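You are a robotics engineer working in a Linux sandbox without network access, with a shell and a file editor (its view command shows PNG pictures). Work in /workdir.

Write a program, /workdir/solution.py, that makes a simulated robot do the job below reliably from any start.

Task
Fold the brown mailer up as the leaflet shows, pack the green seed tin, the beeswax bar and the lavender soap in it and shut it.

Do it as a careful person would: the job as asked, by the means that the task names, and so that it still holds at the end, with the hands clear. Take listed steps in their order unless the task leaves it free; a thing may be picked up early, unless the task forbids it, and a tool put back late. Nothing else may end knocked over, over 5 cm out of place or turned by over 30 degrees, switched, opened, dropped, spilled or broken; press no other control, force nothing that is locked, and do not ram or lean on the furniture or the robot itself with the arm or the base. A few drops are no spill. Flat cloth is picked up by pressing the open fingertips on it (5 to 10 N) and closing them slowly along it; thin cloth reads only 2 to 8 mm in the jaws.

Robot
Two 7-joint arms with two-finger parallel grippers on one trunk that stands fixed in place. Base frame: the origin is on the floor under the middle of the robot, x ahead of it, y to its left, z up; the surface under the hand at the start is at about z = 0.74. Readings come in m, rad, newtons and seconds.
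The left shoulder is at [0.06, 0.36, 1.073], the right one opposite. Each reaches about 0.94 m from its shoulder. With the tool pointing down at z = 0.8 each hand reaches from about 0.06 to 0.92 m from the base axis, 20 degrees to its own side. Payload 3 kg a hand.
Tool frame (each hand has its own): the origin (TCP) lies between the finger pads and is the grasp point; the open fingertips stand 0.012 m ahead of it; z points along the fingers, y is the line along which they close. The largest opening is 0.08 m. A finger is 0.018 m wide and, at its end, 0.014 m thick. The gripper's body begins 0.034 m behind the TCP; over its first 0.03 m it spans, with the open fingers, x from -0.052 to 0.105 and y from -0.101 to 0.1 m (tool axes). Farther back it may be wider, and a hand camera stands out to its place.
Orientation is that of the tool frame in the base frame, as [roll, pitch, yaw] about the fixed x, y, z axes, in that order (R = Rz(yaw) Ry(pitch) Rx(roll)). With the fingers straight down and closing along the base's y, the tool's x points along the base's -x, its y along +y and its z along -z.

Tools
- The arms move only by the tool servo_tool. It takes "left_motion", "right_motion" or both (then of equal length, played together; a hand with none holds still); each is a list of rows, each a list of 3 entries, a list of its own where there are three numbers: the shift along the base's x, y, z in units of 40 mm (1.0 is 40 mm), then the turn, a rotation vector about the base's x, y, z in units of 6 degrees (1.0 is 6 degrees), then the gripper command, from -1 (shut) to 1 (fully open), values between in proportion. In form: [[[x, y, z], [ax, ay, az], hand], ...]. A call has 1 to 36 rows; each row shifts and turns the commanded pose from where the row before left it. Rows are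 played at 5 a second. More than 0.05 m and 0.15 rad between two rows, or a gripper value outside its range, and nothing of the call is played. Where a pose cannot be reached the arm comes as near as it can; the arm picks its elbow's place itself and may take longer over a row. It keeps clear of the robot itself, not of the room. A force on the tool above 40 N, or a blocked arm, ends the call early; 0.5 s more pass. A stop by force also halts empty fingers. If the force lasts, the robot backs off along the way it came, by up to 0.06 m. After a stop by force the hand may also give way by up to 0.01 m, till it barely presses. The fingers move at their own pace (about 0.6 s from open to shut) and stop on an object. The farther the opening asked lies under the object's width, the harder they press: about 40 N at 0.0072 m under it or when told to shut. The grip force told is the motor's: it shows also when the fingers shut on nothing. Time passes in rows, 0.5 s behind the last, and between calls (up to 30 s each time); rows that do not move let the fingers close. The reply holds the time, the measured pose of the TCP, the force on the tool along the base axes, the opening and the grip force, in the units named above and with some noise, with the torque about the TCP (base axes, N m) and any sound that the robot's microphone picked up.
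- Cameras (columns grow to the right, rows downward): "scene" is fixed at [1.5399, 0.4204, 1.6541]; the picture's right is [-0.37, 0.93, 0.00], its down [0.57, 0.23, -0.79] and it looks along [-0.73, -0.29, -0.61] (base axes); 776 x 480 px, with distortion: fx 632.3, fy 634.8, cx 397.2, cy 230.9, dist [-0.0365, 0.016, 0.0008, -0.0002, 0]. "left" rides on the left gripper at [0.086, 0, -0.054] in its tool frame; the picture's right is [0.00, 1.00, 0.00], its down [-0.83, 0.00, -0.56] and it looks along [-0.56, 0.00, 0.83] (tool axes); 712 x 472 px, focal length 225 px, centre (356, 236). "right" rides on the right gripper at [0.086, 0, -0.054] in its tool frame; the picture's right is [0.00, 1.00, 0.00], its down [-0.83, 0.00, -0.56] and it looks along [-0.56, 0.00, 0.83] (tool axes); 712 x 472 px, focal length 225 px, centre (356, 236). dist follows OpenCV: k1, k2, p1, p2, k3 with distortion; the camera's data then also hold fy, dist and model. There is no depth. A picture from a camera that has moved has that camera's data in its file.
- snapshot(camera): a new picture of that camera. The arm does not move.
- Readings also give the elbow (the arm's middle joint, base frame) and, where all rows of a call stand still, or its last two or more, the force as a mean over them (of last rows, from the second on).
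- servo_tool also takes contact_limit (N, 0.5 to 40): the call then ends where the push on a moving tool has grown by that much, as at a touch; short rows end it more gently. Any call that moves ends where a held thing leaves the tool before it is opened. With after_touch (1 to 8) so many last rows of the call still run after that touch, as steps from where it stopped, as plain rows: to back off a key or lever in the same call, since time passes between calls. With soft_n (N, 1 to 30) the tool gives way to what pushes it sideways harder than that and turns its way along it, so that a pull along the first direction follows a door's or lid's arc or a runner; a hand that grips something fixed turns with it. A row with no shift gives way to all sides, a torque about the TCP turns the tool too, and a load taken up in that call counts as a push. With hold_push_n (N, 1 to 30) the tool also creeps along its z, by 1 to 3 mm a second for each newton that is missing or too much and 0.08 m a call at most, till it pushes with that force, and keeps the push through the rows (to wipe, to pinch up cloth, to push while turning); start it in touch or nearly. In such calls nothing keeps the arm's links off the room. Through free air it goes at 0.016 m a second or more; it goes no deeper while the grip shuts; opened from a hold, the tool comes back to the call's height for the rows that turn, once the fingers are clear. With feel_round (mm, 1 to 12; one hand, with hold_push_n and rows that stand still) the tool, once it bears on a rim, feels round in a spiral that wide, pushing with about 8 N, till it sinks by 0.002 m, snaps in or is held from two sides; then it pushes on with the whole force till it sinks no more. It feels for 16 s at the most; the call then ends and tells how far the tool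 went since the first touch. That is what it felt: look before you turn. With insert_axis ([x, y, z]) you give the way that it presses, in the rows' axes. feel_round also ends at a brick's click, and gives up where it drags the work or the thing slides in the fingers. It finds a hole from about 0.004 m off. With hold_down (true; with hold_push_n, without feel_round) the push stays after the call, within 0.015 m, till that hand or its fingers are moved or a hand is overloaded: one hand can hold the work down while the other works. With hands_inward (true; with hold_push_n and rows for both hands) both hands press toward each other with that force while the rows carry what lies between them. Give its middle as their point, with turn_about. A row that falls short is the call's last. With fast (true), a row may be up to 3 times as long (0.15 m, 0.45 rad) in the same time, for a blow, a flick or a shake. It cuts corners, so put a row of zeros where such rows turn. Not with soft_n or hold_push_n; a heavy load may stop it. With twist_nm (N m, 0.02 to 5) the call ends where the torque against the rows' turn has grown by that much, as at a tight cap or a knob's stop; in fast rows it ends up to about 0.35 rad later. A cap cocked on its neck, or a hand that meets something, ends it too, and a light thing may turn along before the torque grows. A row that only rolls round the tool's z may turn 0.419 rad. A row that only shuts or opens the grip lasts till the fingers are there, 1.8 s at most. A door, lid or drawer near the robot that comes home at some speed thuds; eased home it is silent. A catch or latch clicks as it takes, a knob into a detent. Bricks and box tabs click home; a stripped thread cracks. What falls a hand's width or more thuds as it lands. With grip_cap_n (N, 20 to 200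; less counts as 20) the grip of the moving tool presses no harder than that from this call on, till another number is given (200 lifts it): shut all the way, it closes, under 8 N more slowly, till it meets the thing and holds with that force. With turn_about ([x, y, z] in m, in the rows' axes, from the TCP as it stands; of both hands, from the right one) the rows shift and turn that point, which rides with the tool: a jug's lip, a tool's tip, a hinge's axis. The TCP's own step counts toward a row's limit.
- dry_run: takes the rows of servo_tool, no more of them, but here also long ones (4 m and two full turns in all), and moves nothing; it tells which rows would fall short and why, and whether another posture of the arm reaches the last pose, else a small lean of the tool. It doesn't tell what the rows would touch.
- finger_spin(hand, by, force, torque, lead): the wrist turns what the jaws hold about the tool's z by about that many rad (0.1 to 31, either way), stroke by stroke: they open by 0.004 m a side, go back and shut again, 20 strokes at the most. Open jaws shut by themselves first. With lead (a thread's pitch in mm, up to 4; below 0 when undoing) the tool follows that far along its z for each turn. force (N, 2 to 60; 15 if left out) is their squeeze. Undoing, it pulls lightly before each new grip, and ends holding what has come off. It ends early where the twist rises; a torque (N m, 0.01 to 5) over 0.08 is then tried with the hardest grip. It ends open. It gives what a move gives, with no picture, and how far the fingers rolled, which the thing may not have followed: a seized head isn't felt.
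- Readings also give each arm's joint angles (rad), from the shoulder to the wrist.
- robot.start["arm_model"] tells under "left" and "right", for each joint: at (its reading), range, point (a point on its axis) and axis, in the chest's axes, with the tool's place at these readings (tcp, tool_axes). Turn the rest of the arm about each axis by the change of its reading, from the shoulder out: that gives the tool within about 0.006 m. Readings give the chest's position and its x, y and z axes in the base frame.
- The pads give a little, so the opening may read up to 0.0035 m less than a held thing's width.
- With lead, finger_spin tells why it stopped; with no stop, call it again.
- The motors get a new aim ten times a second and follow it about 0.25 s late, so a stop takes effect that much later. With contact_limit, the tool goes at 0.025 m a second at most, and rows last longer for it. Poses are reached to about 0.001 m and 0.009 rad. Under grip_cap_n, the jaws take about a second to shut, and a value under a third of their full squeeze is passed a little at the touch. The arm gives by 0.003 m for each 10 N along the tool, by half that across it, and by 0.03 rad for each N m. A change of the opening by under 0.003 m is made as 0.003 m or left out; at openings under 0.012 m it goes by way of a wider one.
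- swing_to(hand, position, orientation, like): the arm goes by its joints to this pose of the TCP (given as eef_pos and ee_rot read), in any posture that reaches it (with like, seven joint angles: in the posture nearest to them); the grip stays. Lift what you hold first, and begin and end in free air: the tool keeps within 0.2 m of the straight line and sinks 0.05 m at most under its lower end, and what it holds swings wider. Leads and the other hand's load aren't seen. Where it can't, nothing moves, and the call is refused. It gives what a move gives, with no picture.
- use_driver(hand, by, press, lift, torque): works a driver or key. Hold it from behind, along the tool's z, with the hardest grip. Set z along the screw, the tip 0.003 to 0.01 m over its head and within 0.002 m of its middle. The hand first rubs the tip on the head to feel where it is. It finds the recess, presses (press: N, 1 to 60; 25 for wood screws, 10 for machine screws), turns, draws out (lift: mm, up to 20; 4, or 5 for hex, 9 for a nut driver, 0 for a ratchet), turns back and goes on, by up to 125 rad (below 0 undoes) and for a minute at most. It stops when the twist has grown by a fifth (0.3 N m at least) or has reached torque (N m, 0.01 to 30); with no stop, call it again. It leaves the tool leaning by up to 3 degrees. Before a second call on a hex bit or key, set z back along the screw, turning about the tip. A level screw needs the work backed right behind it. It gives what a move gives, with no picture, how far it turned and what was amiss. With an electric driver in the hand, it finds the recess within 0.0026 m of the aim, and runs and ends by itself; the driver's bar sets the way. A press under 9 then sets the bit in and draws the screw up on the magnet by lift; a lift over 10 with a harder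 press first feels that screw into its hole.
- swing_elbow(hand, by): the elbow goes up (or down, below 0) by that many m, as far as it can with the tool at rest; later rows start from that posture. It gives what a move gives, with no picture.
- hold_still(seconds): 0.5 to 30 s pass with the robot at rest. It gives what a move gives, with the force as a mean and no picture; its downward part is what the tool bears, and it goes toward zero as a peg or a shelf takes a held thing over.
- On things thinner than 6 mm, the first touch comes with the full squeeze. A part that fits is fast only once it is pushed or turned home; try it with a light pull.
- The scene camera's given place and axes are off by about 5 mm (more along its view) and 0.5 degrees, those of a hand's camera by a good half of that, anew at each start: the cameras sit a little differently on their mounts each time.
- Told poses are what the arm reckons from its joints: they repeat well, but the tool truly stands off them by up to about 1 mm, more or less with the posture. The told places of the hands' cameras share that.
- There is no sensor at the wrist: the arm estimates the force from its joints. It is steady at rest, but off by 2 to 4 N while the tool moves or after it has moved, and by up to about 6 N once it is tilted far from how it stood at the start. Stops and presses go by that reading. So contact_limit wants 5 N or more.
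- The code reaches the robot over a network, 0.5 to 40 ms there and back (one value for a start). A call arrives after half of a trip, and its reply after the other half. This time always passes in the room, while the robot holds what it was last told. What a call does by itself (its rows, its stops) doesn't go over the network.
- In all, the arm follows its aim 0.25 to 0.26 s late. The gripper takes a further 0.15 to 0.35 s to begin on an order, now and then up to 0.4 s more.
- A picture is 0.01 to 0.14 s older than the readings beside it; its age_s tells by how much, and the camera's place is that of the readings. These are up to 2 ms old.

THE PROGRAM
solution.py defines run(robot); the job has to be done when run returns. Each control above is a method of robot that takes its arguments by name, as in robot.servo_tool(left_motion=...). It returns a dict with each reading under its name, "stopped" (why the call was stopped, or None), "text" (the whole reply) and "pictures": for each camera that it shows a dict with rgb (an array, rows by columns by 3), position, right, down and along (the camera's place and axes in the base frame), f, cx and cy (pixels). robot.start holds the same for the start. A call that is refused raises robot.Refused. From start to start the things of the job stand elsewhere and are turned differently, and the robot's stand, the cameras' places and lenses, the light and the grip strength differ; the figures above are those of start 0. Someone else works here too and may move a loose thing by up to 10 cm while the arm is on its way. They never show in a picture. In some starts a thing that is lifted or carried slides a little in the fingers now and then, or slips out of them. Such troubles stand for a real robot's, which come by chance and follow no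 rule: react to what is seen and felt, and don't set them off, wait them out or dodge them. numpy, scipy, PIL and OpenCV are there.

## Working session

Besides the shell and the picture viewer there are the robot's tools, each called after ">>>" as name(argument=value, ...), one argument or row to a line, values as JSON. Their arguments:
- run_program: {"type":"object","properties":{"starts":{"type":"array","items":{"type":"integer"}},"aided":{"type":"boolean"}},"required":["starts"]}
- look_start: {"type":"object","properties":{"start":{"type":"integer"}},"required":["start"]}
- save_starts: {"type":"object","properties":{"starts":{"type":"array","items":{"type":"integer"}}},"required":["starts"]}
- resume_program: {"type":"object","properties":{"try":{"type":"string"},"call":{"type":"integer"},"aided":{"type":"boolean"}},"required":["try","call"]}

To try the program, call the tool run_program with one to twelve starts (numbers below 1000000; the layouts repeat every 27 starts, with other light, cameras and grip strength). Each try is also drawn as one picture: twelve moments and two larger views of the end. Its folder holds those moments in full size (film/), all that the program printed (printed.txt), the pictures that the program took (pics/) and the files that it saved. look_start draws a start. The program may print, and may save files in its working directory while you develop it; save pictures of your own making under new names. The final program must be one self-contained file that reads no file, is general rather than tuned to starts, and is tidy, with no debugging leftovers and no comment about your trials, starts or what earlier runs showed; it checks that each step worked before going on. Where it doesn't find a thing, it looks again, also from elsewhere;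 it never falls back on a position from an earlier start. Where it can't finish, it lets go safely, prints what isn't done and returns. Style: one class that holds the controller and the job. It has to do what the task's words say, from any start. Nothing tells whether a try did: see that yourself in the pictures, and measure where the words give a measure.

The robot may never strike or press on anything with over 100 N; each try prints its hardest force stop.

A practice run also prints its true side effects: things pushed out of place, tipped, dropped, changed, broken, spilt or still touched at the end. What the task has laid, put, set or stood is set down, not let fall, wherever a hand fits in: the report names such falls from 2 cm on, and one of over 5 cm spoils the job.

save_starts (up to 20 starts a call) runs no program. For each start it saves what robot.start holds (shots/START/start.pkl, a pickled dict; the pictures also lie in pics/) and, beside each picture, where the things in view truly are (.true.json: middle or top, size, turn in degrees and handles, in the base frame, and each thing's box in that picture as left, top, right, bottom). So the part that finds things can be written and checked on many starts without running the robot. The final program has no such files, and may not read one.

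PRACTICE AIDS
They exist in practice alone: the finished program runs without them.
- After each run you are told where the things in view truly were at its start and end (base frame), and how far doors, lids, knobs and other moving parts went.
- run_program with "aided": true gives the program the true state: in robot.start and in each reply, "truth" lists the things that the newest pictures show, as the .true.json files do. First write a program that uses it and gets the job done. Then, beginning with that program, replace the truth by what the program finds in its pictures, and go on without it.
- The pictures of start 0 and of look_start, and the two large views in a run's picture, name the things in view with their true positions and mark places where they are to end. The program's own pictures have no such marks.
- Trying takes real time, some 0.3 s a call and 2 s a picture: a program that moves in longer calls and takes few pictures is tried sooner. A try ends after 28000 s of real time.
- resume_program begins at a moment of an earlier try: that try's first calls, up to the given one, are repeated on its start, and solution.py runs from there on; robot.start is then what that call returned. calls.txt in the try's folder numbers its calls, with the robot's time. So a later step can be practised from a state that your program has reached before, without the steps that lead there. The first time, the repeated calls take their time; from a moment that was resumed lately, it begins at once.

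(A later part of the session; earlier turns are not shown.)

```bash
cd /workdir && (python3 mock.py '-tfolding a wing' 14 | cut -c1-170 | tail -16) > /tmp/a.txt & cd /workdir; python3 mock.py -v '-tcreasing' 25 | cut -c1-170 | tail -24 > /tmp/b.txt; wait; cat /tmp/a.txt /tmp/b.txt
```

```text
    r [569. -48. 105.] cam -180 lean 38 [ -58.   94.  121.  224. -201.  100.  189.] travel:520<take_hold:1190<fold_wing:1579
    r [569. -48.  70.] cam 180 lean 38 [ -53.   99.  114.  221. -209.  100.  194.] take_hold:1192<fold_wing:1579
    r [591. -48.  42.] cam -180 lean 38 [ -48.  106.  107.  213. -214.   98.  192.] take_hold:1193<fold_wing:1579
    r [591. -48.  42.] cam -180 lean 38 [ -48.  106.  107.  213. -214.   98.  192.] take_hold:1195<fold_wing:1579
    l [520. 242. 350.] cam 111 lean 18 [  14.  -27.    0.  231.   35.  108. -125.] travel:511<fold_wing:1580
    l [593. 242. 350.] cam 90 lean 42 [-138.  131.  179.  212.  -67.  112.  -92.] travel:512<fold_wing:1580
    l [593. 242. 140.] cam 90 lean 42 [-134.  142.  138.  221.  -93.   84. -103.] travel:520<fold_wing:1580
    l [710. 199. 102.] cam 90 lean 42 [ -97.  151.  133.  174.  -89.   89. -112.] fold_wing:1582
    l [662. 106.  88.] cam 169 lean 42 [ -73.  114.  116.  207. -224.   80.  158.] fold_wing:1583
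    l [645. 148.  96.] cam 135 lean 42 [ -82.  103.   97.  205. -197.   15.   83.] fold_wing:1586
    l [585. 208. 126.] cam 135 lean 42 [-107.   87.  104.  228. -205.    7.   89.] fold_wing:1587
    r [591. -48.  42.] cam -180 lean 38 [ -48.  106.  107.  213. -214.   98.  192.] let_go:468<fold_wing:1589
    r [560. -48.  81.] cam -180 lean 38 [ -55.   96.  117.  224. -206.  101.  194.] let_go:469<fold_wing:1589
    r [560. -48.  81.] cam -180 lean 38 [ -55.   96.  117.  224. -206.  101.  194.] let_go:470<fold_wing:1589
14 folding a wing         [613.  42. -90.] c16 1s  FAIL no free way for the left hand travel:524<park:539<fold_wing:1590
14 == calls 336 looks 48 robot 814s cpu 17s
25 finding the things     [589. 232.  22.] c3 0s 
25 making room            [589. 232.  22.] c45 5s 
25 laying the blank out   [567. 221.   0.] c18 1s 
25 raising the front wall [567. 221.   0.] c17 0s 
    r [ 507. -350.  315.] cam -111 lean 18 [  -9.  -28.   -1.  239.   35.  108. -149.] travel:512<park:539<settle:1224<crease_back:1376
    l [567. 156. 107.] cam 0 lean 10 [  47.   36.   -6.  217.  -22.   69. -254.] travel:512<take_hold:1190<settle:1225<crease_back:1376
    l [567. 156. 107.] cam 0 lean 10 [  47.   36.   -6.  217.  -22.   69. -254.] travel:520<take_hold:1190<settle:1225<crease_back:1376
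    l [567. 156.  72.] cam 0 lean 10 [  47.   44.   -6.  217.  -23.   62. -253.] take_hold:1192<settle:1225<crease_back:1376
    l [567. 162.  38.] cam 0 lean 10 [  47.   51.   -7.  216.  -24.   55. -252.] take_hold:1193<settle:1225<crease_back:1376
    l [567. 162.  38.] cam 0 lean 10 [  47.   51.   -7.  216.  -24.   55. -252.] take_hold:1195<settle:1225<crease_back:1376
    l [387. 162.  38.] cam 0 lean 10 [  65.   23.  -10.  268.  -38.   35. -222.] settle:1230<crease_back:1376
    l [387. 162.  38.] cam 0 lean 10 [  65.   23.  -10.  268.  -38.   35. -222.] let_go:468<settle:1236<crease_back:1376
    l [387. 154.  87.] cam 0 lean 10 [  64.    8.   -6.  269.  -30.   49. -228.] let_go:469<settle:1236<crease_back:1376
    l [387. 154.  87.] cam 0 lean 10 [  64.    8.   -6.  269.  -30.   49. -228.] let_go:470<settle:1236<crease_back:1376
    l [327. 421. 315.] cam 111 lean 18 [ -33.  -83.   -9.  279.   23.  131. -168.] travel:512<park:539<settle:1237<crease_back:1376
    r [327.  21. 315.] cam -111 lean 18 [ 92. -36.  -1. 254.  28.  73. -50.] travel:512<park:539<settle:1237<crease_back:1376
    r [ 420. -480.  400.] cam -110 lean 0 [ -32.  -57.    0.  241.    0.  130. -154.] travel:512<travel:525<pin:1333<crease_back:1377
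25 creasing the back wall [387. 221.   0.] c13 2s  FAIL no free way for the left hand travel:524<travel:526<pin:1333<crease_back:1377 NOTDONE
25 == calls 96 looks 17 robot 218s cpu 8s
```

```bash
cd /workdir && sed -n '/def routes/,/def come/p' src/b_core.py
```

```text
    def routes(self, hand, way, partner=()):
        """Free swings to the first of these world poses, in the posture that suits them all: both ends, and the joints."""
        around = self.surroundings(hand)
        goal = self.posture(hand, way, partner)[1]

        def room_at(joints):
            return self.clearance(self.spheres(hand, joints, self.gap[hand]), around)

        def climb(pose, joints, height):
            rise, path, strain = max(0, height - pose[0][2]), [joints], 0
            for by in np.linspace(0, rise, int(rise / 20) + 1)[1:]:
                joints, miss = self.solve(hand, raised(pose, by), joints)
                strain = max(strain, miss, 60 * (np.abs(joints - path[-1]).max() - 0.14))
                path.append(joints)
            return raised(pose, rise * (len(path) > 1))[:2], joints, path[:0:-2], strain

        routes = []
        for heights in ((0, 0), (150, 0), (150, 150), (260, 0), (0, 260), (260, 260), (350, 350), (450, 450)):
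            ends, (start, end), climbs, strains = zip(*map(climb, (self.aim[hand], way[0]), (self.joints(hand), goal), heights))
            swing = np.linspace(start, end, 14)[1:-1]
            room = min(map(room_at, itertools.chain(swing, *climbs)))
            tips, line = np.array([self.chain(hand, joints)[7, :3, 3] for joints in swing]), np.linspace(ends[0][0], ends[1][0], 20)
            if tips[:, 2].min() < line[:, 2].min() - 35 or np.linalg.norm(tips[:, None] - line, axis=2).min(1).max() > 180:
                room = min(room, line[:, 2].min() - 50 - LEAFLET[2])  # the robot will find a way of its own
            routes.append((min(room, 25) - 5 * max(sum(strains) - 1, 0), ends, end))
            if routes[-1][0] >= 25:
                break
        least = min(0, room_at(self.joints(hand)))
        return [route for room, *route in sorted(routes, key=lambda route: -route[0]) if room >= least]

    def travel(self, hand, *way, partner=(), yielding=False):
        """Swing to the first of these world poses. Where no way is free, the other hand yields if it is idle."""
        for (start, (tip, axes)), joints in self.routes(hand, way, partner):
            try:
                if np.linalg.norm(start[0] - self.aim[hand][0]) > 1:
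                    self.go(hand, start, step=40)
                self.heed(self.robot.swing_to(hand=hand, position=((tip - TIP * axes[:, 2] + TABLE * UP) / 1000).tolist(),
                                              orientation=Rotation.from_matrix(axes).as_euler("xyz").tolist(), like=joints.tolist()))
            except (ValueError, self.robot.Refused):
                continue
            if self.reply["stopped"]:
                raise RuntimeError(self.reply["stopped"])
            self.aim[hand] = self.pose(hand)
            if np.linalg.norm(tip - way[0][0]) > 1 or way[0][2:] not in ((), (self.gap[hand],)):
                self.go(hand, way[0], step=40)
            return
        other = OTHER[hand]
        if yielding or self.aim[other][0][2] < 200:
            raise RuntimeError(f"no free way for the {hand} hand")
        self.travel(other, (np.array([420, 480 * SIDE[other], 400]), down(110 * SIDE[other])), yielding=True)
        self.travel(hand, *way, partner=partner, yielding=True)

    def come(self, hand, *way, partner=()):
```

```bash
cd /workdir && ls && wc -l src/*.py && cat src/a_head.py && cat src/b_core.py
```

```text
__pycache__
arm.py
bak
build.sh
card.py
dbg.py
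dbg2.py
dev_tail.py
ed.py
exp_all.py
exp_close.py
exp_close2.py
exp_ears.py
exp_pack.py
exp_side2.py
exp_sides.py
exp_tuck.py
exp_walls.py
exp_wings.py
geo.py
job.py
last.sh
lg.sh
lib.py
mall.sh
mkdev.sh
mkexp.sh
mock.py
off.py
ov.py
pics
rect.py
rp.py
runs
sh.py
shots
sm.sh
solution.py
src
start0
t.py
t0.py
t1.py
t2.py
t3.py
t4.py
t5.py
t6.py
t7.py
tab.py
tab2.py
x1.py
x2.py
  155 src/a_head.py
  385 src/b_core.py
  225 src/c_see.py
  158 src/d_track.py
  183 src/e_goods.py
  577 src/f_fold.py
   66 src/g_main.py
 1749 total
"""Fold a roll-end mailer from its flat blank, pack three goods in it and shut it.

Lengths are in mm and angles in degrees. World points use the base's x and y, with z counted from the
table. Mailer points lie about the middle of its floor: x along the creases of the front and back
walls, y toward the lid. A pose is the place of the fingertips, the tool's axes and, if given, the
opening of the jaws.
"""
import contextlib
import itertools
import re
from functools import partial

import cv2
import numpy as np
from scipy.linalg import block_diag
from scipy.optimize import least_squares
from scipy.spatial.transform import Rotation

HANDS = ("left", "right")
OTHER = {"left": "right", "right": "left"}
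SIDE = {"left": 1, "right": -1}
TABLE = 740.0
TIP = 12.6
UP = np.array([0.0, 0.0, 1.0])

# The arms: modified Denavit-Hartenberg rows, the sense of each reading, and where they stand.
LINKS = ((0, 0, 0), (0, 0, -90), (0, 316, 90), (82.5, 0, 90), (-82.5, 384, -90), (0, 0, 90), (88, 0, 90))
SENSE = {"left": np.array([-1, 1, -1, -1, -1, -1, -1]), "right": np.array([1, 1, 1, -1, 1, -1, 1])}
SHOULDER = {"left": np.array([60, 360, 1073 - TABLE]), "right": np.array([60, -360, 1073 - TABLE])}
WRIST = 207 + TIP
STIFFNESS = 2.6  # newtons for each mm by which a hand is held off its aim
ARM = 17  # of an arm's spheres, so many cover its links and the rest its hand

# The leaflet's width, depth and height, and the height reckoned for anything else in the way.
LEAFLET = (420, 153, 265)
CLUTTER = 130

# The goods' length, width and height; which chroma differs from the table's, by how much, and from what height up.
GOODS = {
    "green seed tin": ((61, 43, 17), 0, -0.24, 10),
    "lavender soap": ((62, 40, 18), 1, -0.27, 0),
    "beeswax bar": ((66, 34, 17), 1, 0.27, 0),
}

# In the order of packing: the side of the mailer, and the x at which each is let go and comes to rest.
PLACES = {"lavender soap": (-1, -30, -47.5), "green seed tin": (1, 30, 46), "beeswax bar": (0, -1.5, -1.5)}

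CW, C0, W0, ST, PW, DW, OUT = 6, 0.12, 0.7, 0.8, 2, 0.3, 0.5
IN, TX = 3, 1
BASE, UN, PR, RR, IT, LOST = 0.3, 3, 0.05, 3, 12, 52

# The point about which the flat blank needs least room to turn.
PIVOT = np.array([0.0, 37.0, 3.0])

# Outlines that have to stay clear: with all flaps out, with the side flaps out, and of the finished box.
BOX = [(x, y, z) for x in (-96, 0, 96) for y, z in ((-55, 0), (55, 0), (125, 200))]
FLAPS = BOX + [(x, y, 0) for x in (-217, -150, 150, 217) for y in (-50, 0, 50)]
BLANK = FLAPS + [(x, y, 0) for x in (-135, -70, 0, 70, 135) for y in (-109, 120, 190, 260)]

# The orthophoto of the table: its cell size and the world place of every cell.
CELL = 4.0
GRID = np.stack(np.meshgrid(np.arange(100, 1150, CELL), np.arange(-650, 850, CELL), indexing="ij"), -1)
PLANE = np.dstack([GRID, np.zeros(GRID.shape[:2])])


def sin(degrees):
    return np.sin(np.radians(degrees))


def cos(degrees):
    return np.cos(np.radians(degrees))


def wrap(degrees):
    return (degrees + 180) % 360 - 180


def bearing(vector):
    return np.degrees(np.arctan2(vector[1], vector[0]))


def turn(x=0.0, y=0.0, z=0.0):
    """The matrix of a rotation vector."""
    return cv2.Rodrigues(np.radians([x, y, z], dtype=float))[0]


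def turn_between(start, end):
    """The rotation vector that takes one set of axes to another."""
    return Rotation.from_matrix(end @ start.T).as_rotvec(degrees=True)


def down(camera, lean_y=0.0, lean_x=0.0):
    """Tool axes with the fingers down, the camera toward a bearing and the wrist leaning to +y and +x."""
    c, s = cos(camera), sin(camera)
    return turn(y=lean_x) @ turn(x=-lean_y) @ np.array([[c, s, 0], [s, -c, 0], [0, 0, -1.0]])


def raised(pose, height):
    return (pose[0] + height * UP, *pose[1:])


def sides_of(outline):
    """The sides of a convex outline: start, way along, way out and length."""
    corners = np.c_[outline, np.zeros(len(outline))]
    for start, end in zip(corners, np.roll(corners, -1, 0)):
        length = np.linalg.norm(end - start)
        out = np.cross(end - start, UP) / length
        yield start, (end - start) / length, out * np.sign(out @ (start - corners.mean(0))), length


def rim_of(outline):
    """Points along both faces of a panel's rim, points a millimetre farther along, and points just beside the rim."""
    rim = []
    for (start, along, out, length), face in itertools.product(sides_of(outline), (0, 3)):
        count = int(length / 18) + 1
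        for point in start + np.outer(np.arange(count) + 0.5, along) * length / count:
            rim.append((point + face * UP, point + face * UP + along, point + np.clip(face, 0.1, 2.9) * UP + 0.8 * out))
    return np.swapaxes(rim, 0, 1)


def cut_panels():
    """The blank's panels, parents first: name -> (parent, point on the crease, way out of it, outline)."""
    def across(half):
        return half + [(-x, y) for x, y in half[::-1]]

    def along(half):
        return half + [(x, -y) for x, y in half[::-1]]

    panels = {
        "floor": (None, None, None, across([(93.3, -51.5), (93.3, 51.5)])),
        "front": ("floor", (0, -51.5), (0, -1), across([(90, -51.5), (90, -108.7)])),
        "back": ("floor", (0, 51.5), (0, 1), across([(90, 51.5), (90, 109.5)])),
        "lid": ("back", (0, 109.5), (0, 1), across([(82, 109.5), (82, 209.1)])),
        "tuck": ("lid", (0, 209.1), (0, 1), across([(81, 209.1), (81, 235), (74, 252), (58, 260.5)])),
    }
    ear = [(90, 54.2), (133, 54.2), (137, 58.2), (137, 90.8), (112, 104.9), (90, 106.5)]
    wing = [(82, 112.5), (90, 114), (98, 117), (106, 123), (114, 131), (123, 143), (130.5, 155), (130.5, 187), (82, 202)]
    for side in (1, -1):
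        for name, parent, outline in (
                ("front ear", "front", [(x, -y) for x, y in ear]),
                ("back ear", "back", ear),
                ("outer", "floor", along([(93.3, 52.7), (151.3, 52.7)])),
                ("top", ("outer", side), along([(151.3, 48.5), (158.2, 48.5)])),
                ("inner", ("top", side), along([(158.2, 48.5), (214.6, 45.6)])),
                ("wing", "lid", wing)):
            outline = [(side * x, y) for x, y in outline]
            panels[name, side] = (parent, (outline[0][0], 0), (side, 0), outline)
    return panels


PANELS = cut_panels()
CREASES = list(PANELS)[1:]
RIMS = {name: rim_of(panel[3]) for name, panel in PANELS.items()}
BOUNDS = {name: np.array([(*out[:2], out @ start) for start, _, out, _ in sides_of(panel[3])]) for name, panel in PANELS.items()}


class MailerJob:
    def __init__(self, robot):
        self.robot = robot
        self.reply = robot.start
        self.limits = np.array(robot.start["arm_model"]["left"]["range"]).T
        self.aim = {hand: self.pose(hand) for hand in HANDS}
        self.gap = {hand: self.opening(hand) for hand in HANDS}
        self.mounts = {camera: np.zeros(6) for camera in ("scene",) + HANDS}
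        self.wood = {camera: np.zeros(3) for camera in self.mounts}
        self.state = np.zeros(3 + len(CREASES))
        self.goods = {}
        self.locked = set()
        self.clicks = 0
        self.held = self.pressing = self.work_place = self.certainty = None
        self.leaflet = self.support = self.bare = self.siding = None
        self.clutter = np.full(GRID.shape[:2], np.inf)

    # ------------------------------------------------------------------ readings

    def heed(self, reply):
        """Count the clicks that the robot has heard, and keep the readings of a reply that has any."""
        self.clicks += bool(re.search("heard:.*click", reply["text"]))
        if "left_eef_pos" in reply:
            self.reply = reply
        return reply

    def pose(self, hand):
        axes = Rotation.from_euler("xyz", self.reply[hand + "_ee_rot"]).as_matrix()
        return np.array(self.reply[hand + "_eef_pos"]) * 1000 - TABLE * UP + TIP * axes[:, 2], axes

    def joints(self, hand):
        return np.array(self.reply[hand + "_joint angles"])

    def opening(self, hand):
        return self.reply[hand + "_finger_gap"] * 1000

    @property
    def centre(self):
        return np.array([*self.state[:2], 0.0])

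    @property
    def yaw(self):
        return self.state[2]

    def angle(self, crease):
        return self.state[3 + CREASES.index(crease)]

    def expect(self, angles):
        for crease, angle in angles.items():
            self.state[3 + CREASES.index(crease)] = angle

    def world(self, pose):
        """A pose given about the mailer, in the world."""
        spin = turn(z=self.yaw)
        return (self.centre + spin @ pose[0], spin @ pose[1], *pose[2:])

    def local(self, point):
        return (point - self.centre) @ turn(z=self.yaw)

    def footprint(self, shift=0):
        return self.stencil([panel[3] for panel in PANELS.values()], self.centre + shift, self.yaw)

    def folded(self):
        """For each panel, the turn and shift that take it from the flat blank to its place in the world."""
        places = {"floor": (turn(z=self.yaw), self.centre)}
        for crease, angle in zip(CREASES, self.state[3:]):
            parent, point, way, _ = PANELS[crease]
            spin, shift = places[parent]
            fold, point = turn(way[1] * angle, -way[0] * angle), np.array([*point, 1.5])
            places[crease] = spin @ fold, shift + spin @ (point - fold @ point)
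        return places

    def rims(self):
        return np.hstack([RIMS[name] @ spin.T + shift for name, (spin, shift) in self.folded().items()])

    def card_points(self):
        """World points along the rims of all panels."""
        return np.vstack([RIMS[name][0, RIMS[name][0, :, 2] > 0] @ spin.T + shift for name, (spin, shift) in self.folded().items()])

    # ------------------------------------------------------------------ the arms' shape

    @staticmethod
    def chain(hand, joints):
        """The frames of the seven links and of the fingertips."""
        frame = np.eye(4)
        frame[:3, 3] = SHOULDER[hand]
        frames = []
        for (a, d, twist), angle in zip(LINKS, SENSE[hand] * joints + (0, 0, 0, 0, 0, np.pi, 0)):
            c, s, ct, st = np.cos(angle), np.sin(angle), 1 - abs(twist) / 90, twist / 90
            frame = frame @ [[c, -s, 0, a], [s * ct, c * ct, -st, -st * d], [s * st, c * st, ct, ct * d], [0, 0, 0, 1]]
            frames.append(frame)
        return np.array(frames + [frame @ [[-1, 0, 0, 0], [0, -1, 0, 0], [0, 0, 1, WRIST], [0, 0, 0, 1]]])

    @staticmethod
    def hand_spheres(gap=0.0):
        """Spheres (x, y, z, radius) about the fingertips that cover fingers, gripper, camera and wrist."""
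        body = [(0, y, z, 22) for y in np.linspace(-80, 80, 7) for z in (-68, -100)]
        fingers = [(0, side * (gap / 2 + radius * 0.85), z, radius)
                   for side in (-1, 1) for z, radius in ((-8, 8), (-21, 10), (-36, 13))]
        camera = [(95, 0, -80, 21), (60, 0, -98, 12), (-42, -8, -62, 11), (-42, 8, -62, 11), (-42, 0, -82, 13)]
        return np.array(body + fingers + camera + [(0, 0, z, 45) for z in (-150, -190, -230, -265)])

    def hand_at(self, tip, axes, gap=0.0):
        balls = self.hand_spheres(gap)
        return np.c_[tip + balls[:, :3] @ axes.T, balls[:, 3]]

    def spheres(self, hand, joints, gap=0.0):
        """World spheres that cover a whole arm; the left arm is the right one's mirror image."""
        side = 1 if hand == "right" else -1
        frames = self.chain(hand, joints)
        links = {
            2: [(0, 0, z, 62) for z in (-220, -165, -110, -50)],
            3: [(0, 0, z, 62) for z in (-60, 0, 60)],
            4: [(0, 0, z, 60) for z in (-310, -260, -210)] + [(0, side * 78, z, 35) for z in (-200, -150, -100, -50)]
               + [(0, side * 75, 0, 52)],
            5: [(0, 0, 0, 52), (45, 20, 0, 52)],
            7: self.hand_spheres(gap),
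        }
        return np.vstack([np.c_[np.array(balls)[:, :3] @ frames[link, :3, :3].T + frames[link, :3, 3], np.array(balls)[:, 3]]
                          for link, balls in links.items()])

    def solve(self, hand, pose, joints, rounds=40):
        """Joints that reach a pose by least steps, as the robot's own controller takes them, and the miss."""
        for _ in range(rounds):
            frames = self.chain(hand, joints)
            tip = frames[7, :3, 3]
            error = np.r_[pose[0] - tip, 3.5 * turn_between(frames[7, :3, :3], pose[1])]
            miss = np.linalg.norm(error)
            if miss < 0.5:
                break
            axes = frames[:7, :3, 2] * SENSE[hand][:, None]
            rates = np.c_[np.cross(axes, tip - frames[:7, :3, 3]), 200 * axes].T
            step = rates.T @ np.linalg.solve(rates @ rates.T + 100 * np.eye(6), error * min(1, 80 / miss))
            joints = np.clip(joints + step, *self.limits)
        return joints, miss

    @staticmethod
    def spare_reach(hand, tips, axes):
        """How much farther from the shoulder the wrist could be with the fingertips at these places."""
        wrist = tips - WRIST * axes[:, 2] - SHOULDER[hand]
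        along = wrist @ axes[:, 2]
        across = np.linalg.norm(wrist - along[..., None] * axes[:, 2], axis=-1)
        return 719 - np.hypot(along, across - 88)

    def room(self, points, but=()):
        """How far world points are from the leaflet, the clutter and the loose goods."""
        room = np.maximum(self.at(self.clutter, points), points[..., 2] - CLUTTER)
        if self.leaflet:
            width, depth, height = LEAFLET
            x, y, z = np.moveaxis((points - self.leaflet[0]) @ turn(z=self.leaflet[1]), -1, 0)
            face = (z * depth - y * height) / np.hypot(depth, height)
            room = np.minimum(room, np.max([np.abs(x) - width / 2, face, z - height, y - depth - 50], 0))
        for name, (centre, yaw) in self.goods.items():
            if name not in (*but, self.held):
                beyond = np.abs((points - centre) @ turn(z=yaw)) - np.multiply(GOODS[name][0], (0.5, 0.5, 1))
                room = np.minimum(room, np.linalg.norm(beyond.clip(0), axis=-1))
        return room

    def hand_room(self, tips, axes, gap=0.0, but=()):
        """The room round a hand with its fingertips at each of these places."""
        balls = self.hand_spheres(gap)
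        return (self.room(np.asarray(tips)[..., None, :] + balls[:, :3] @ axes.T, but) - balls[:, 3]).min(-1)

    @staticmethod
    def apart(these, those):
        """For each of these spheres, its distance from the nearest of those."""
        return (np.linalg.norm(these[:, None, :3] - those[:, :3], axis=2) - those[:, 3]).min(1) - these[:, 3]

    def fixtures(self, hand):
        """Spheres over both shoulders' columns, the other shoulder and the mailer."""
        columns = [(*SHOULDER[side][:2], z, 70) for side in HANDS for z in (20, 100, 180)] + [(*SHOULDER[OTHER[hand]], 90)]
        card = self.card_points()
        return np.vstack([columns, np.c_[card, np.full(len(card), 4)]])

    def surroundings(self, hand):
        other = OTHER[hand]
        return np.vstack([self.spheres(other, self.joints(other), self.gap[other]), self.fixtures(hand)])

    def clearance(self, balls, around):
        """How far an arm, beyond its shoulder, is from anything else, and its forearm from folding onto it."""
        others = np.minimum(self.apart(balls, around), np.minimum(self.room(balls[:, :3]), balls[:, 2]) - balls[:, 3])
        return min(others[2:].min(), 2 * (self.apart(balls[10:15], balls[:3]).min() - 48))

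    @staticmethod
    def narrow(room):
        return max(0, 50 - room) ** 2 / 10

    def follow(self, hand, joints, way, around):
        """What it costs to servo through poses from these joints, and the arm's spheres at each of them."""
        path, misses = [], []
        for pose in way:
            joints, miss = self.solve(hand, pose, joints, 15)
            path.append(joints)
            misses.append(miss)
        path, shapes = np.array(path), np.array([self.spheres(hand, joints, self.gap[hand]) for joints in path])
        free, inward, stretch = np.abs(path[:, None] - self.limits).min(), max(0, -path[:, 2].min()), max(0, 1.05 - path[:, 3].min())
        room = min(self.clearance(balls[:ARM], around) for balls in shapes)
        return 30 * max(misses) + max(0, 28 - 100 * free) ** 2 / 8 + 80 * inward ** 2 + 500 * stretch ** 2 + self.narrow(room), shapes

    def postures(self, hand, way, around):
        """Postures in which to begin a way, the plainest first: cost, joints and the spheres along the way."""
        heading = np.radians(bearing(way[0][0] - SHOULDER[hand])) * SENSE[hand][0]
        for wrist, swivel in itertools.product((0, 2, -2), (0, 0.7, -0.7, 1.4)):
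            seed = np.array([heading - 0.8 * swivel, 0.3 + 0.4 * abs(swivel), swivel, 1.9, wrist, 0.9, 0])
            seed[6] = np.radians(bearing(way[0][1][:, 0] @ self.chain(hand, seed)[7, :3, :3])) * SENSE[hand][6]
            seed[6] = np.clip((seed[6] - self.limits[:, 6].mean() + np.pi) % (2 * np.pi) - np.pi + self.limits[:, 6].mean(), *self.limits[:, 6])
            joints, _ = self.solve(hand, way[0], seed)
            cost, shapes = self.follow(hand, joints, way, around)
            cost += 8 * abs(swivel) + 3 * abs(wrist) + np.abs(joints - self.joints(hand)).max()
            yield cost, joints, shapes

    def effort(self, hand, way):
        """The cost of a way in its best posture, with the other arm out of the way."""
        return min(option[0] for option in self.postures(hand, way, self.fixtures(hand)))

    def posture(self, hand, way, partner=()):
        """The cost and the joints of the best posture for a way that leaves room for the other hand's coming one."""
        other = OTHER[hand]
        partners = list(self.postures(other, partner, self.fixtures(other))) if partner else []
        options = []
        for cost, joints, mine in self.postures(hand, way, self.fixtures(hand) if partner else self.surroundings(hand)):
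            cost += min([more + self.narrow(min(self.apart(np.vstack(these[:, :ARM]), np.vstack(those)).min()
                                                for these, those in ((mine, theirs), (theirs, mine))))
                         for more, _, theirs in partners], default=0)
            options.append((cost, joints))
            if cost < 8:
                break
        return min(options, key=lambda option: option[0])

    # ------------------------------------------------------------------ moving

    def move(self, left=(), right=(), step=30.0, sweep=7.0, retries=2, **options):
        """Servo through world poses, both hands in time. Returns why the robot stopped early, if it did."""
        ways = {hand: way for hand, way in zip(HANDS, (left, right)) if len(way)}
        rows, heading = {hand: [] for hand in ways}, []
        for index in range(max(map(len, ways.values()))):
            legs = {}
            for hand, way in ways.items():
                (was, were), (tip, axes, *gap) = self.aim[hand], way[min(index, len(way) - 1)]
                legs[hand] = tip - was - TIP * (axes - were)[:, 2], turn_between(were, axes)
                self.aim[hand], self.gap[hand] = (np.array(tip, float), axes), gap[0] if gap else self.gap[hand]
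            size = max(max(np.linalg.norm(shift) / step, np.linalg.norm(spin) / sweep) for shift, spin in legs.values())
            count = int(size + 0.999) or 1
            heading += [index] * count
            for hand, (shift, spin) in legs.items():
                rows[hand] += [[(shift / count / 40).tolist(), (spin / count / 6).tolist(), min(self.gap[hand] / 40 - 1, 1)]] * count
        for first in range(0, len(heading), 36):
            self.heed(self.robot.servo_tool(**{hand + "_motion": rows[hand][first:first + 36] for hand in rows}, **options))
            stop, aims = self.reply["stopped"], dict(self.aim)
            if not stop and "out of reach" in self.reply["text"]:
                self.aim.update({hand: self.pose(hand) for hand in ways})
                if max(np.linalg.norm(self.aim[hand][0] - aims[hand][0]) for hand in ways) > 6:
                    raise ValueError("a pose is out of reach")
                break
            if not stop:
                continue
            touched = "as much as was asked" in stop or "left the tool" in stop
            self.aim.update({hand: self.pose(hand) for hand in (ways if touched else HANDS)})
            if touched:
                return stop
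            snagged = re.search(rf"row (\d+) \({self.pressing} hand\)", stop)
            if not snagged or not retries:
                raise RuntimeError(stop)
            if self.pressing not in ways:
                self.go(self.pressing, aims[self.pressing], step=4, retries=0)
            index = heading[min(first + int(snagged[1]), len(heading)) - 1]
            return self.move(left[index:] or left[-1:], right[index:] or right[-1:], step, sweep, retries - 1, **options)
        for hand in ways:
            if np.linalg.norm(self.pose(hand)[0] - self.aim[hand][0]) > 16:
                raise RuntimeError(f"the {hand} hand is held back")
        return None

    def go(self, hand, *way, **options):
        return self.move(**{hand: way}, **options)

    def work(self, hand, *way, **options):
        """Servo through poses given about the mailer."""
        return self.go(hand, *map(self.world, way), **options)

    def shift(self, hand, by=(0, 0, 0), back=0.0, **options):
        """Move a hand by a world vector and back along its fingers."""
        tip, axes = self.aim[hand]
        return self.go(hand, (tip + by - back * axes[:, 2], axes), **options)

    def grip(self, hand, gap, force=200):
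        self.go(hand, (*self.aim[hand], gap), grip_cap_n=force)

    def wait(self, seconds):
        if self.heed(self.robot.hold_still(seconds=seconds))["stopped"]:
            raise RuntimeError(self.reply["stopped"])

    def press(self, hand, force, axes=None):
        """Press the fingertips straight down on flat card, by aiming so far under it that the arm gives."""
        tip, were = self.aim[hand]
        self.pressing = hand
        for _ in range(2):
            level = min(self.pose(hand)[0][2], 5.5)
            self.go(hand, (np.array([*tip[:2], level - force / STIFFNESS]), were if axes is None else axes), step=4, sweep=3)
        if self.pose(hand)[0][2] > 10:
            raise RuntimeError(f"the {hand} hand is not pressing on flat card")

    def lift_off(self, height):
        """Raise the hand that presses on the card."""
        tip, axes = self.aim[self.pressing]
        self.go(self.pressing, (np.array([*tip[:2], 10]), axes), (np.array([*tip[:2], 10 + height]), axes), step=12)
        self.pressing = None

    def let_go(self, hand, gap=30, back=50):
        """Open and draw back; shutting the jaws there tells whether the card has clung to a finger."""
        tip, axes = self.aim[hand]
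        for _ in range(4):
            self.grip(hand, gap)
            self.go(hand, *[(tip - distance * axes[:, 2], axes) for distance in (4, 10, 18, 28, back)], step=16)
            self.grip(hand, 0, 20)
            if self.opening(hand) < 1.2:
                return
            self.go(hand, (tip, axes), step=8, contact_limit=8)
        raise RuntimeError(f"the card clings to the {hand} hand")

    def routes(self, hand, way, partner=()):
        """Free swings to the first of these world poses, in the posture that suits them all: both ends, and the joints."""
        around = self.surroundings(hand)
        goal = self.posture(hand, way, partner)[1]

        def room_at(joints):
            return self.clearance(self.spheres(hand, joints, self.gap[hand]), around)

        def climb(pose, joints, height):
            rise, path, strain = max(0, height - pose[0][2]), [joints], 0
            for by in np.linspace(0, rise, int(rise / 20) + 1)[1:]:
                joints, miss = self.solve(hand, raised(pose, by), joints)
                strain = max(strain, miss, 60 * (np.abs(joints - path[-1]).max() - 0.14))
                path.append(joints)
            return raised(pose, rise * (len(path) > 1))[:2], joints, path[:0:-2], strain

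        routes = []
        for heights in ((0, 0), (150, 0), (150, 150), (260, 0), (0, 260), (260, 260), (350, 350), (450, 450)):
            ends, (start, end), climbs, strains = zip(*map(climb, (self.aim[hand], way[0]), (self.joints(hand), goal), heights))
            swing = np.linspace(start, end, 14)[1:-1]
            room = min(map(room_at, itertools.chain(swing, *climbs)))
            tips, line = np.array([self.chain(hand, joints)[7, :3, 3] for joints in swing]), np.linspace(ends[0][0], ends[1][0], 20)
            if tips[:, 2].min() < line[:, 2].min() - 35 or np.linalg.norm(tips[:, None] - line, axis=2).min(1).max() > 180:
                room = min(room, line[:, 2].min() - 50 - LEAFLET[2])  # the robot will find a way of its own
            routes.append((min(room, 25) - 5 * max(sum(strains) - 1, 0), ends, end))
            if routes[-1][0] >= 25:
                break
        least = min(0, room_at(self.joints(hand)))
        return [route for room, *route in sorted(routes, key=lambda route: -route[0]) if room >= least]

    def travel(self, hand, *way, partner=(), yielding=False):
        """Swing to the first of these world poses. Where no way is free, the other hand yields if it is idle."""
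        for (start, (tip, axes)), joints in self.routes(hand, way, partner):
            try:
                if np.linalg.norm(start[0] - self.aim[hand][0]) > 1:
                    self.go(hand, start, step=40)
                self.heed(self.robot.swing_to(hand=hand, position=((tip - TIP * axes[:, 2] + TABLE * UP) / 1000).tolist(),
                                              orientation=Rotation.from_matrix(axes).as_euler("xyz").tolist(), like=joints.tolist()))
            except (ValueError, self.robot.Refused):
                continue
            if self.reply["stopped"]:
                raise RuntimeError(self.reply["stopped"])
            self.aim[hand] = self.pose(hand)
            if np.linalg.norm(tip - way[0][0]) > 1 or way[0][2:] not in ((), (self.gap[hand],)):
                self.go(hand, way[0], step=40)
            return
        other = OTHER[hand]
        if yielding or self.aim[other][0][2] < 200:
            raise RuntimeError(f"no free way for the {hand} hand")
        self.travel(other, (np.array([420, 480 * SIDE[other], 400]), down(110 * SIDE[other])), yielding=True)
        self.travel(hand, *way, partner=partner, yielding=True)

    def come(self, hand, *way, partner=()):
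        """Travel to the first of these poses about the mailer."""
        self.travel(hand, *map(self.world, way), partner=[self.world(pose) for pose in partner])

    def park(self, *hands, wide=False):
        """Take hands up and aside: with their cameras on the mailer, or out of the other's way."""
        for hand in sorted(hands, key=lambda hand: (self.aim[hand][0][2] > 300, -self.aim[hand][0][2])):
            side = SIDE[hand]
            y = side * max(side * self.centre[1] + 200, 350 if wide else -np.inf)
            tip, axes = np.array([min(self.centre[0] - 60, 520), y, 315]), down(110 * side, 18 * side)
            if np.linalg.norm(tip - self.aim[hand][0]) > 40 or np.linalg.norm(turn_between(self.aim[hand][1], axes)) > 10:
                self.travel(hand, (tip, axes))
```

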